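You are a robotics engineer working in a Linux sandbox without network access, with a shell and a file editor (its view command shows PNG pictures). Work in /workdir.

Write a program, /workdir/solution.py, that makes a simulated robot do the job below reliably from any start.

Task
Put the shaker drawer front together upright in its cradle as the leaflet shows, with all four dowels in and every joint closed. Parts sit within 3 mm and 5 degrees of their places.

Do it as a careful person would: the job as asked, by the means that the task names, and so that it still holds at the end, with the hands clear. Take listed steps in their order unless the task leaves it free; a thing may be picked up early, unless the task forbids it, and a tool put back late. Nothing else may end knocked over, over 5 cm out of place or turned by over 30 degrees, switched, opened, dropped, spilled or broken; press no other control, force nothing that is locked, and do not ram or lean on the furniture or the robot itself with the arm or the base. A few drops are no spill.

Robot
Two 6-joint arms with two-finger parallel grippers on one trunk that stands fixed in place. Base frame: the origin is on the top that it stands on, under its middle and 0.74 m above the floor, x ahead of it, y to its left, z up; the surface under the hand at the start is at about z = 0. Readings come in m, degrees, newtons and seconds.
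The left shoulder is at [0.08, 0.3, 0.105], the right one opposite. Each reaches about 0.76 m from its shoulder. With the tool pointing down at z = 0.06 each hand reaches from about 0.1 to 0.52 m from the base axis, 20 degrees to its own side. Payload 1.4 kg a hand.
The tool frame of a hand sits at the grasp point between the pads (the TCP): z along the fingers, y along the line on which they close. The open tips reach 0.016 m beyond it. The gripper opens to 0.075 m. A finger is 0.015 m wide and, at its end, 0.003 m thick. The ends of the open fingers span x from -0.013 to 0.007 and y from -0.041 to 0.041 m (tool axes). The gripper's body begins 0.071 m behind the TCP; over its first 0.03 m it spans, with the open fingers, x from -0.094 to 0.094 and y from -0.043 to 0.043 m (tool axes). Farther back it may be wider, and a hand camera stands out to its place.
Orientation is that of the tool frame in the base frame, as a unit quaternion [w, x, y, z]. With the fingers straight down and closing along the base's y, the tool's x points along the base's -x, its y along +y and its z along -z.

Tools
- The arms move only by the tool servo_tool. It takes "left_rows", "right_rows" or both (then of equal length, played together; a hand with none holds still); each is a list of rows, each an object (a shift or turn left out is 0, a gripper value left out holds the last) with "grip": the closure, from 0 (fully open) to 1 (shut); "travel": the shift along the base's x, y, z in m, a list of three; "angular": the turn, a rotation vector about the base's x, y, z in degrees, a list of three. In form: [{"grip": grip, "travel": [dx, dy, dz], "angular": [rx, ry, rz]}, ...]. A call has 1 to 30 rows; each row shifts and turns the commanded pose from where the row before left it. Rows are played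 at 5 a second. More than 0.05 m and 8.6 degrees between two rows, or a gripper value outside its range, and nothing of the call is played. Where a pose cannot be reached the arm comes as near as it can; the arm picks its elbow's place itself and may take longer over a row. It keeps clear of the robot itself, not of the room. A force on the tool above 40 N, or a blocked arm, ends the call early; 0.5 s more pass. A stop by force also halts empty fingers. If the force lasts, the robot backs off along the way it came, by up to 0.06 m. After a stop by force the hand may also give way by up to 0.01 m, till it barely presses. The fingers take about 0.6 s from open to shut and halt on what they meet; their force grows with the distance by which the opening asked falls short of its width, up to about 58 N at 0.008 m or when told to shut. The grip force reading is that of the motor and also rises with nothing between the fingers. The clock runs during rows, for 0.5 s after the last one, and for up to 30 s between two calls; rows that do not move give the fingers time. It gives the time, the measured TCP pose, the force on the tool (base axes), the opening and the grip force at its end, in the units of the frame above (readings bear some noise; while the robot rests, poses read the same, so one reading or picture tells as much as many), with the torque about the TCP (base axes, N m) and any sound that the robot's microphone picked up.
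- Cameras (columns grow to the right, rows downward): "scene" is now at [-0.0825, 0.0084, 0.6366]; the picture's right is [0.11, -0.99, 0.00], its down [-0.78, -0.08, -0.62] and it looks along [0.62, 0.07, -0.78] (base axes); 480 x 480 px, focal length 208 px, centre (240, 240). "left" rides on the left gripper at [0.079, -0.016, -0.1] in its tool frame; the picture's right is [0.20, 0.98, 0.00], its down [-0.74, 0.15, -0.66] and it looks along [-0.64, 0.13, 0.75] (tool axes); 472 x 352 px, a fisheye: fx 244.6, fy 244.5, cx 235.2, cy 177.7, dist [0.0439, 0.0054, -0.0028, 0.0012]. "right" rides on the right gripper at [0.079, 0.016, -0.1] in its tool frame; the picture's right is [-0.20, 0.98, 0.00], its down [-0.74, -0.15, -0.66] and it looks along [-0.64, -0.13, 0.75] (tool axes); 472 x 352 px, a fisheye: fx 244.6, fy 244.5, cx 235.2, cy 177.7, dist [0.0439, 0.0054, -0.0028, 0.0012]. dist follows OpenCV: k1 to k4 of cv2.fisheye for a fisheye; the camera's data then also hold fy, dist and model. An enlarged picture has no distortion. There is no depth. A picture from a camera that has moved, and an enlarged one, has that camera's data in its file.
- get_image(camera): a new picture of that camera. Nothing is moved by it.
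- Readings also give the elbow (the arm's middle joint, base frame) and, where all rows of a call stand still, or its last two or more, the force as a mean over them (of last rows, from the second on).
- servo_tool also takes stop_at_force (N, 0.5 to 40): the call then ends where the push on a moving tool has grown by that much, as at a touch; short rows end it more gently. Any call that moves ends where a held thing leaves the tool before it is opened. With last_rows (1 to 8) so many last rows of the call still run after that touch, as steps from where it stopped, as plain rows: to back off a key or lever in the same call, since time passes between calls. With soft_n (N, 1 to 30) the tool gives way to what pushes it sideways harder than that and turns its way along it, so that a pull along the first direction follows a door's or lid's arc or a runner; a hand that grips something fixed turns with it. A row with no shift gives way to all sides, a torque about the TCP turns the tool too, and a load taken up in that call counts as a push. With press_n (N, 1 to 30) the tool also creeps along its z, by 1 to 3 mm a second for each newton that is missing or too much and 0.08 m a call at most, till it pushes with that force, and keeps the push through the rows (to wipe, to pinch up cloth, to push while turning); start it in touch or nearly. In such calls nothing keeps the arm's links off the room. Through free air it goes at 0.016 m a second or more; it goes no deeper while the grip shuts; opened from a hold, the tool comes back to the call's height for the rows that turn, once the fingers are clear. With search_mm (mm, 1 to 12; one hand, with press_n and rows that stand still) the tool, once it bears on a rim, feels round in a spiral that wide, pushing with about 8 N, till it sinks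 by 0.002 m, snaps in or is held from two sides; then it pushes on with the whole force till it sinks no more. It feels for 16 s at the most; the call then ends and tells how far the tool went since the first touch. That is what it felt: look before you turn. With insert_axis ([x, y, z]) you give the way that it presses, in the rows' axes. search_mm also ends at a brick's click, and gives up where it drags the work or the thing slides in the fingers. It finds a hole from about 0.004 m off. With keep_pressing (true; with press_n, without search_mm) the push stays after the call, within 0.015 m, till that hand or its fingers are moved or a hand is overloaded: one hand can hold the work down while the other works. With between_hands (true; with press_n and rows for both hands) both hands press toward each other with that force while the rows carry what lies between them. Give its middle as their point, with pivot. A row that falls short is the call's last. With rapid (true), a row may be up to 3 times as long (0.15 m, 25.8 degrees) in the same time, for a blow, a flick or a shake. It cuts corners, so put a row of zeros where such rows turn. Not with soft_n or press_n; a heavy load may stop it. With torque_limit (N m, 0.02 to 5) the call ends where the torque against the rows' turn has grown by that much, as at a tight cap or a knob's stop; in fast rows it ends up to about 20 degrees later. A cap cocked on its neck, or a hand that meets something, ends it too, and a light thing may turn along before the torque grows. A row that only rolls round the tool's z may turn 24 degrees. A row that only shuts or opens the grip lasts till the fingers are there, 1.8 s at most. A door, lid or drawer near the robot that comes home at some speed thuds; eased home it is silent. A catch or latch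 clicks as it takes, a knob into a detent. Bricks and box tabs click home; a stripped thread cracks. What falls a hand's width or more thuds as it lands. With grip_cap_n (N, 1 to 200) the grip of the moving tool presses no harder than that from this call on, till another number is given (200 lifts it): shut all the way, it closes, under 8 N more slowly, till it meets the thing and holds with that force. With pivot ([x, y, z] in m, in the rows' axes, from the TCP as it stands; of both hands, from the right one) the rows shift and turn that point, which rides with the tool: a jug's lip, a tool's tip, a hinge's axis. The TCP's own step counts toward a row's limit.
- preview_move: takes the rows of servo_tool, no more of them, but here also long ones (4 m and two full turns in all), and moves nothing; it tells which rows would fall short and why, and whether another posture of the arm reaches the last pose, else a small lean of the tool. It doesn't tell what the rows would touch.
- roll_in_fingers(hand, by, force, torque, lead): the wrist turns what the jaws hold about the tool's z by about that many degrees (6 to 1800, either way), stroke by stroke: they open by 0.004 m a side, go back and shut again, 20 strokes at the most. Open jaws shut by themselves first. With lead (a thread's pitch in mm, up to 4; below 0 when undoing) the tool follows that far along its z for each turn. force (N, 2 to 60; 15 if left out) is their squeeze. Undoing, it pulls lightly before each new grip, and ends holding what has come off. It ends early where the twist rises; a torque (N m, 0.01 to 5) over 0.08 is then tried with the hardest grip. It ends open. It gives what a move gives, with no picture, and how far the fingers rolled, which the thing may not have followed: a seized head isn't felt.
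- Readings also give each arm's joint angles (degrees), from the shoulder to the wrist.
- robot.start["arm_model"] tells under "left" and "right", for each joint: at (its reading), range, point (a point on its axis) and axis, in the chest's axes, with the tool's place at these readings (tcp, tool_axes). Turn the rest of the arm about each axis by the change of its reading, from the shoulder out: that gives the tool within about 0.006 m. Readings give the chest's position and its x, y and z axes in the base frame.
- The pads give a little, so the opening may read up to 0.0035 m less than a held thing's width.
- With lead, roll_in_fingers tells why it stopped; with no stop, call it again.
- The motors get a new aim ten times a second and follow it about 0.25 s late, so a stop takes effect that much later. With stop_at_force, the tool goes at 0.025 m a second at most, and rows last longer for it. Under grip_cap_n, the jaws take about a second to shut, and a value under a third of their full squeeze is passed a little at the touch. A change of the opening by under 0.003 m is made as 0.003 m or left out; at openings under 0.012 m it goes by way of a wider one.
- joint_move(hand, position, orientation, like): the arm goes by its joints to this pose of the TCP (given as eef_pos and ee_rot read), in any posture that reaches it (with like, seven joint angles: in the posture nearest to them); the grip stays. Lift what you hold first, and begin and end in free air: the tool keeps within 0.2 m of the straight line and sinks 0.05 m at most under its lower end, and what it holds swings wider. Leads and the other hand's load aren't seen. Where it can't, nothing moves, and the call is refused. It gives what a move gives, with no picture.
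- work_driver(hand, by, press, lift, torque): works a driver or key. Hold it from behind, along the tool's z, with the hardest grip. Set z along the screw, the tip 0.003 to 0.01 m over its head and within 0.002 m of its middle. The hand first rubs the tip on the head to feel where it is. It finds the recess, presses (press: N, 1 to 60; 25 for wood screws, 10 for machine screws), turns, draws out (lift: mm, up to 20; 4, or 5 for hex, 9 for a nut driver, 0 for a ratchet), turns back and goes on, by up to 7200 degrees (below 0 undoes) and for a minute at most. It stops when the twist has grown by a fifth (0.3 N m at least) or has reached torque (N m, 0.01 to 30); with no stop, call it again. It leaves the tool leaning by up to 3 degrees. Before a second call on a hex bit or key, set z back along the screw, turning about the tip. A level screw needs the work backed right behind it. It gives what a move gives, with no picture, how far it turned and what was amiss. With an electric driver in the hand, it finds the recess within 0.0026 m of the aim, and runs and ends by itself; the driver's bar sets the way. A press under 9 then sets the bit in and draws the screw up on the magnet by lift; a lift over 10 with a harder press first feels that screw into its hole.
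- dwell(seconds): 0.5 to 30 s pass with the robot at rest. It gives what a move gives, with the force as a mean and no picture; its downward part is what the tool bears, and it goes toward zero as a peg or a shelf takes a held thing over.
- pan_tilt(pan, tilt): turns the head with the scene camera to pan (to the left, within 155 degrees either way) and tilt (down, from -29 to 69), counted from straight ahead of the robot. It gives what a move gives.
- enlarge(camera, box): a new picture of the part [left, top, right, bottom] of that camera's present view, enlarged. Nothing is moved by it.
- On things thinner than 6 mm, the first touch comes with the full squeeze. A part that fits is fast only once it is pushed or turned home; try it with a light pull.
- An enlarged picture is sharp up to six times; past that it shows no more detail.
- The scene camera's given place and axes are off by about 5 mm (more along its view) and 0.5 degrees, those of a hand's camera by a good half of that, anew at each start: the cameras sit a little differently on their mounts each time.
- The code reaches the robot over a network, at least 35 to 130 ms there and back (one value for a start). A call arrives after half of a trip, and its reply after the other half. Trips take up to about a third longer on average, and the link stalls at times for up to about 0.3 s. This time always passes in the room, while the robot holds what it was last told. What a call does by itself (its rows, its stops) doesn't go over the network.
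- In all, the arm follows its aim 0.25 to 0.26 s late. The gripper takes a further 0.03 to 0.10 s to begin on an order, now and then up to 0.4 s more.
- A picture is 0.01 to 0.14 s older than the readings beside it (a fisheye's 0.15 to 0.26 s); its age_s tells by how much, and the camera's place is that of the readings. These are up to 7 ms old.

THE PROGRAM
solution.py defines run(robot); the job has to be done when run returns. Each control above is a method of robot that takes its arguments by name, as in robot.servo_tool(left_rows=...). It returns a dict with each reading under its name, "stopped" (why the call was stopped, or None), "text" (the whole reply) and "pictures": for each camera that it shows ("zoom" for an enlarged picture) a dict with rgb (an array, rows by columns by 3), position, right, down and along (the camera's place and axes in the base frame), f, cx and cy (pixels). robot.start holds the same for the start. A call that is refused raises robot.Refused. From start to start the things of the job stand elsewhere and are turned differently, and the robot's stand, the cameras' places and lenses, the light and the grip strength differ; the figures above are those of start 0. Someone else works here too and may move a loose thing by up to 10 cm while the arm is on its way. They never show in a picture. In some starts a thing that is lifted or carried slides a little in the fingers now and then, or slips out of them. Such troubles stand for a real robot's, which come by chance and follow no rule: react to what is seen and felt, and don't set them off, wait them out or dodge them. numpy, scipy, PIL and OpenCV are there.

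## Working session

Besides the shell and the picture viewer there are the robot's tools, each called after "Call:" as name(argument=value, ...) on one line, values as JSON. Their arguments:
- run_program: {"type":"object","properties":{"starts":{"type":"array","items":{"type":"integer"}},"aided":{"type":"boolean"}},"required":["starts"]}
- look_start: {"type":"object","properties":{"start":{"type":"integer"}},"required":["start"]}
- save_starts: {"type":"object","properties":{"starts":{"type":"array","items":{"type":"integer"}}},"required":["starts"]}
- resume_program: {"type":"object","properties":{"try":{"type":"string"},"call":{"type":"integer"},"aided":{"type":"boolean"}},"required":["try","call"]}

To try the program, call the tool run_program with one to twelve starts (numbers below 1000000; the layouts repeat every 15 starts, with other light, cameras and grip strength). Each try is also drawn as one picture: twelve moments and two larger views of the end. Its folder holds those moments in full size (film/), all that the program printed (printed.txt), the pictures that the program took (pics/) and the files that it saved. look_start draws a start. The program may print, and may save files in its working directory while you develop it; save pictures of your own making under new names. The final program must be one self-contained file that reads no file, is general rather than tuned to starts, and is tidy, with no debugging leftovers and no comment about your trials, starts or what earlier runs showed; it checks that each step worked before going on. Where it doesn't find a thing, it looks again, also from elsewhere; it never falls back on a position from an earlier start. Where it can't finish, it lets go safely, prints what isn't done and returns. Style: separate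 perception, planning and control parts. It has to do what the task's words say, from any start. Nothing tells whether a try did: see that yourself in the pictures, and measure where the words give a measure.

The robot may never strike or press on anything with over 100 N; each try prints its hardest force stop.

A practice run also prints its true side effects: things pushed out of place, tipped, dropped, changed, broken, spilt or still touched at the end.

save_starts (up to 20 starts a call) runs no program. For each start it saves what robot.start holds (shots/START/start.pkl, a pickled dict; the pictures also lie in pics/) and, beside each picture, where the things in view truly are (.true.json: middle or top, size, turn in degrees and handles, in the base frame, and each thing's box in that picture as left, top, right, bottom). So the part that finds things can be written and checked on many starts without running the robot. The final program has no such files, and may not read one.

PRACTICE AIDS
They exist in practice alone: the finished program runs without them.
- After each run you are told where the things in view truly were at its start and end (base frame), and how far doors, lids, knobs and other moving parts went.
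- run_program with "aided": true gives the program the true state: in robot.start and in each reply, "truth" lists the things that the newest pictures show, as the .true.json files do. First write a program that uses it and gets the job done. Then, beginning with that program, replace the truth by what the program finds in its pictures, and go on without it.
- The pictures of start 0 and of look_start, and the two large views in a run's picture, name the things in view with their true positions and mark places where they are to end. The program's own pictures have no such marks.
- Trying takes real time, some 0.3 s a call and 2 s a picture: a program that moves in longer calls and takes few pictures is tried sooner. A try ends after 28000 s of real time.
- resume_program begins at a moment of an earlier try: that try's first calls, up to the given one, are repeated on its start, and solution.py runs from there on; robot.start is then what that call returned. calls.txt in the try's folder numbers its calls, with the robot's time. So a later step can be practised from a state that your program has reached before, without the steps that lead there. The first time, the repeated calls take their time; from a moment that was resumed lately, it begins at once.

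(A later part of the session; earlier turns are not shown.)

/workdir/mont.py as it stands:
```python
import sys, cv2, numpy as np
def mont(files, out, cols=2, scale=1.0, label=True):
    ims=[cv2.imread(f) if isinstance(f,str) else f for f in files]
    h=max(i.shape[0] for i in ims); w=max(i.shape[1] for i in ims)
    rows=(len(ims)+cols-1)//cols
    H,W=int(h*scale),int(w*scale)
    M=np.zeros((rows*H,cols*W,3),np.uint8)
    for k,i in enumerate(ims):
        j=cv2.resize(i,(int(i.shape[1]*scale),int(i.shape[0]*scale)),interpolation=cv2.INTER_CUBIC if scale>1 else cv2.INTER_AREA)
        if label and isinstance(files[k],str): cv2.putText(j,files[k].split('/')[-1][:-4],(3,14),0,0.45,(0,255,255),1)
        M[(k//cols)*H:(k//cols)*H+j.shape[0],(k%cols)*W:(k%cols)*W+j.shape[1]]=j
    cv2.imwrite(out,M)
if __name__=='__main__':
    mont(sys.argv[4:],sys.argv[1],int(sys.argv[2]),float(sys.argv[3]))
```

```bash
cd /workdir && for s in 28 17; do awk '/== muntin/,/^left/' runs/021_start$s/printed.txt | sed 's/  */ /g' | cut -c1-140 | tail -9; done; awk '/== top rail/,/^@.* entered/' runs/021_start17/printed.txt | sed 's/  */ /g' | cut -c1-120 | grep -v "fit" | head -24; grep -h -B1 -A1 "^shut" runs/021_start*/printed.txt | grep shut | awk '{print $2}' | sort | uniq -c | awk '{printf "%s×%s ",$2,$1}'
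```

```text
down [-0. 0.1 -5. ] h [3.3 3.1] lean [-0. 0.2 0.2] F [ 1.8 -2.1 0.6]
@262 entered
push 3.0 [-2.3 -0.4 -8.2] h [ 0.1 -0.1] lean [-0.2 0.3 0.2] F [-1.4 0.5 1.1]
slid [-0.1 -0. -0.1 -0.2 0. -0.1]
 [266] fit tool 0.3mm 0.11° | lea:0.89/102 cra:0.95/129 rai:0.99/214 sti:0.96/22 mun*:0.85/84 sti:0.93/14
look [-2.3 -0.5 -8.4] h [-0.1 -0.2] lean [-0.5 0.2 0.2] F [-1.4 0.5 1.1]
eased [-2.2 -0.5 -8.4] h [-0.2 -0.2] lean [-0.3 0. 0.2] F [-1.1 0.4 -0.5]
 [272] fit tool 0.5mm 0.14° | lea:0.90/104 cra:0.78/133 sti:0.90/19 rai:0.99/162 sti:0.97/32 mun:0.85/124 sti:0.96/22
left [-2.8 -0.5 -0.2 -0.2 0. 0.3]
look [-0. 0.6 3.4] h [11.7 11.5] lean [-0.2 0.3 0.3] F [ 1.2 -0.6 0.1]
down [-0.5 0.2 -4.8] h [3.5 3.4] lean [-0.3 0.2 0.4] F [ 2.6 -1.5 0.7]
@264 entered
push 3.0 [-1.6 0.1 -8. ] h [0.3 0.3] lean [0.1 0. 0.1] F [-0.7 -0.4 1.3]
 [268] fit tool 0.9mm 0.14° | lea:0.85/88 cra:0.90/185 rai:0.99/199 sti:0.97/39 mun*:0.90/86 sti:0.94/15
look [-0.6 -0.1 -8.3] h [-0.1 -0.1] lean [-0. -0.1 0. ] F [-0.7 -0.4 1.3]
eased [-0.2 -0.3 -8.4] h [-0.3 -0.1] lean [ 0.1 -0.2 -0.2] F [ 0.7 -0.8 1.1]
 [274] fit tool 1.2mm 0.07° | lea:0.84/99 cra:0.81/181 rai:0.99/157 sti:0.96/48 mun:0.92/115 sti:0.95/20
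left [-1.3 -0.5 -0.2 -0.3 0.1 0. ]
== top rail right 1.43 [ 0. 0. -6.] 30 0.019
groove False depth 0.035
shut 0.0186 [ 0.9 -0.9 1.3]
@624 picked
as held 0.8235449958025824 detour 3.887314679731494
@628 over
look [-1.4 -3. 5.9 -1.5 -1.4 8.7] h [25.7 28.4] lean [-0.2 0.5 -0.3] F [-1.9 -2. -4. ]
hop 0 0
steer [ 0.3 -1.1 -0.7 0.2 -0.6 4.5] h [19.1 24.2] lean [-0.7 0.9 -0.1] F [ 2.4 3.9 -0.2]
steer [-0.7 0.3 4.6 -0.7 0.4 3.4] h [24.4 23.2] lean [ 0.1 -0.2 -0. ] F [-1.6 -1.8 -4. ]
look [-0.3 0.2 4.8 -0.3 0.3 3.6] h [24.6 23.4] lean [ 0.2 -0.2 -0. ] F [-1.6 -1.8 -4. ]
down [-1.5 1.4 4.3 -1.6 1.6 -2.2] h [24. 17.6] lean [ 1. -1.1 -0. ] F [-1.4 0. -1.5]
down [-2.9 2.4 6.8 -3.1 2.7 -6. ] h [26.4 13.9] lean [ 1.8 -2.2 -0. ] F [1.5 1.7 6. ]
look [-2.2 2.5 4. -2.3 2.6 -1.7] h [23.7 18.1] lean [ 2. -1. -0.] F [1.5 1.7 6. ]
hop 0 1
steer [ 0.2 -0.1 1.7 0.2 -0.2 4.3] h [21.5 24.1] lean [-0.4 0.5 0. ] F [ 1.6 1.9 -0.2]
slid [ 0.1 -0.1 0. -0.1 0.3 0.2]
look [ 0.7 0. -0.4 0.7 -0.8 5.2] h [19.5 24.9] lean [-0.5 1. 0.2] F [ 1.6 1.9 -0.2]
steer [ 0.3 -0.9 5.1 0.3 -0. 3.2] h [24.8 23. ] lean [ 0.1 -0.3 -0.2] F [-0.6 -1.5 -3.9]
look [ 0.3 0.2 4.8 0.3 -0.1 2.5] h [24.6 22.3] lean [-0. -0.4 0.1] F [-0.6 -1.5 -3.9]
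down [-1.3 1.3 3.3 -1.4 0.5 -3.7] h [23. 16.1] lean [ 0.5 -1.2 0.1] F [2.4 2.8 1.3]
down [-1.9 1.2 2.9 -2.1 0.9 -9.9] h [22.5 10. ] lean [ 0.8 -2.2 0.1] F [1.7 2. 2.5]
look [-1.5 1.4 3.3 -1.8 1.1 -9.4] h [22.9 10.5] lean [ 0.8 -2.2 0.1] F [1.7 2. 2.5]
hop 0 2
0.0049×3 0.005×5 0.0051×9 0.0052×1 0.0077×3 0.0078×4 0.0079×6 0.008×3 0.0081×7 0.0082×1 0.0186×5 0.0187×4 0.0188×1 0.0189×3 0.039×1 0.0391×4 0.0392×1 0.0492×1 0.0493×3 0.0494×2 0.0495×5 0.0496×1 
```

```bash
cd /workdir && python - <<'E'
import re,glob,collections
# support statistics by name
st=collections.defaultdict(list)
for f in glob.glob('runs/021_*/printed.txt'):
    prev=set()
    for l in open(f):
        if '] fit' in l:
            d=set(re.findall(r'\?([a-z ]+?)(?= \?| \|)',l))
            for n in d-prev: print(f[9:16],l.split(']')[0].strip()[1:],n,end='; ')
            prev=d
    print()
E
python mont.py view/a.jpg 1 0.7 runs/021_start28/fits/0700.jpg runs/021_start24/fits/0802.jpg
```

```text
start19 131 dowel; start19 142 dowel; start19 145 rail; start19 288 leaflet; start19 394 muntin; start19 507 muntin; start19 515 muntin; start19 582 muntin; start19 619 muntin; start19 638 muntin; start19 638 panel; start19 653 leaflet; start19 684 stile; start19 735 leaflet; start19 767 panel; start19 811 rail; start19 815 muntin; start19 868 leaflet; 
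start17 72 leaflet; start17 99 muntin; start17 200 leaflet; start17 402 muntin; start17 477 panel; start17 613 rail; 
start24 197 dowel; start24 207 dowel; 
start28 291 panel; start28 371 panel; start28 475 muntin; start28 475 panel; start28 538 dowel; 
start20 244 leaflet; start20 292 leaflet; start20 657 leaflet; start20 680 rail; 
start30 75 dowel holder; start30 139 panel; start30 306 leaflet; start30 413 muntin; start30 489 leaflet; start30 501 stile; start30 545 stile; start30 601 panel; start30 677 rail; 
```

View /workdir/view/a.jpg

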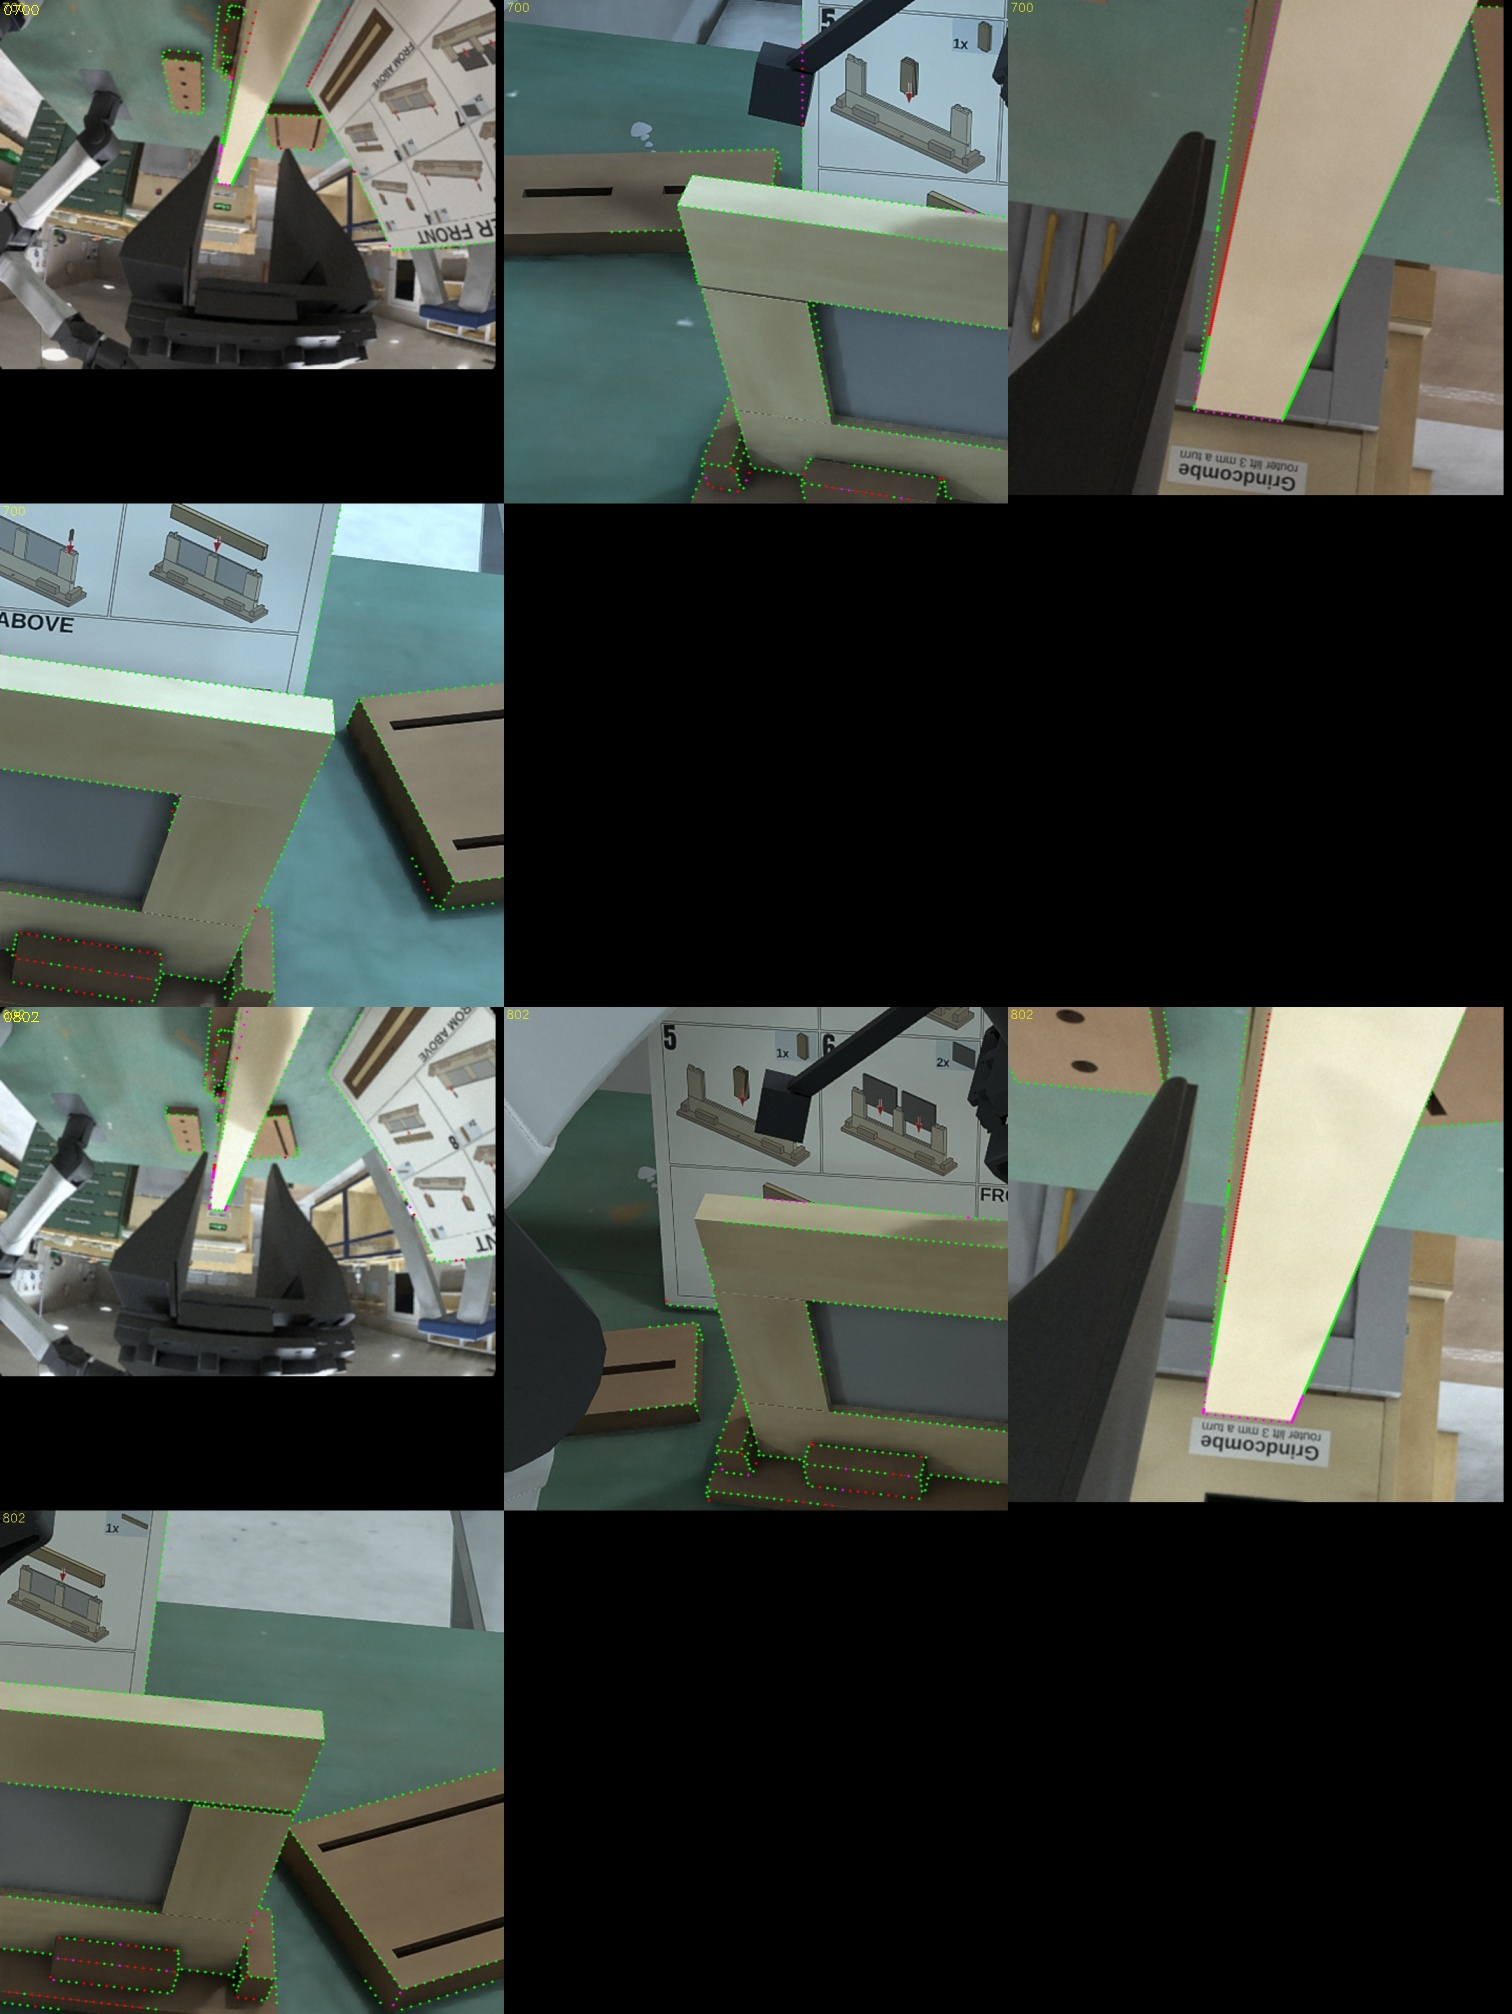

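```bash
cd /workdir && awk '/== top rail/,0' runs/021_start30/printed.txt | sed 's/  */ /g' | cut -c1-120 | grep -E "^(look|rock|down|hop)" | head -16; ls runs/021_start30/pics/*.png | sort -t/ -k4 -n | tail -5; ls runs/021_start19/pics/*.png | sort -t/ -k4 -n | tail -5; python - <<'E'
import glob,cv2,numpy as np
ims=[]
for s in (30,19):
    fs=sorted(glob.glob(f'/workdir/runs/021_start{s}/pics/*.png'),key=lambda f:int(f.split('/')[-1].split('_')[0]))
    ims.append(np.hstack([cv2.resize(cv2.imread(f),(720,720)) for f in fs[-4:-2]]))
cv2.imwrite('/workdir/view/a.jpg',np.vstack(ims))
E
```

```text
look [ 0.5 -2.2 5.4 0.5 -1.7 8.2] h [22.8 25.5] lean [-0.1 0.5 -0.1] F [ 0.6 0.7 -1.8]
hop 0 0
look [-0.6 -0.7 2.9 -0.6 -0.1 2.1] h [20.2 19.5] lean [ 0. -0.1 -0.1] F [ 1.5 2.5 -0.2]
look [ 0.2 1.8 1.1 0.2 -0.8 0.5] h [18.5 17.9] lean [-0.2 -0.1 0.5] F [ 2.7 2. -0.5]
look [ 0.5 0.6 2.2 0.5 -0. 2.4] h [19.6 19.8] lean [-0.2 0. 0.1] F [ 0.9 1.1 -0.4]
down [-1.9 1.3 0.9 -1.9 0.9 -2.9] h [18.3 14.5] lean [ 0.4 -0.7 0.1] F [1.6 1.7 0.7]
down [-3.2 0.9 1.2 -3.3 1.3 -6.1] h [18.5 11.3] lean [ 0.5 -1.3 -0.1] F [0.8 0.5 0. ]
look [-2.8 1.4 0.8 -2.9 1.5 -6.5] h [18.1 10.9] lean [ 0.5 -1.3 -0. ] F [0.8 0.5 0. ]
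hop 0 1
look [0.3 0.4 1.7 0.3 0.1 4.1] h [19.1 21.4] lean [-0.4 0.4 0. ] F [2.7 1.4 0. ]
down [ 1.4 -0.3 -7.7 1.4 -0.3 -5.7] h [ 9.7 11.6] lean [-0.5 0.3 -0. ] F [ 3.8 2.2 -0.2]
look [ -0.8 -0.7 -10.9 -0.9 0.5 -15. ] h [6.4 2.4] lean [ 0.3 -0.7 -0.2] F [2.1 1.3 2.1]
rock [ -0.9 -1.3 -10.4 -1. -1.2 -16.6] h [6.9 0.9] lean [ 0.1 -1.1 -0. ] F [1.3 1.4 1.4]
look [ -0.6 -0.8 -10.9 -0.7 -0.7 -16.7] h [6.4 0.7] lean [ 0.1 -1. -0. ] F [1.3 1.4 1.4]
look [ -0.3 -1.1 -10.9 -0.4 -0.7 -17. ] h [6.4 0.5] lean [ 0. -1. -0.1] F [-1. -0.7 3.1]
rock [ -0.3 -0.6 -11.8 -0.3 -0.4 -16.5] h [5.5 1. ] lean [ 0.3 -0.8 -0. ] F [-0.7 -0.9 4. ]
runs/021_start30/pics/838_right.png
runs/021_start30/pics/839_zoom.png
runs/021_start30/pics/840_zoom.png
runs/021_start30/pics/841_zoom.png
runs/021_start30/pics/842_zoom.png
runs/021_start19/pics/933_right.png
runs/021_start19/pics/934_zoom.png
runs/021_start19/pics/935_zoom.png
runs/021_start19/pics/936_zoom.png
runs/021_start19/pics/937_zoom.png
```

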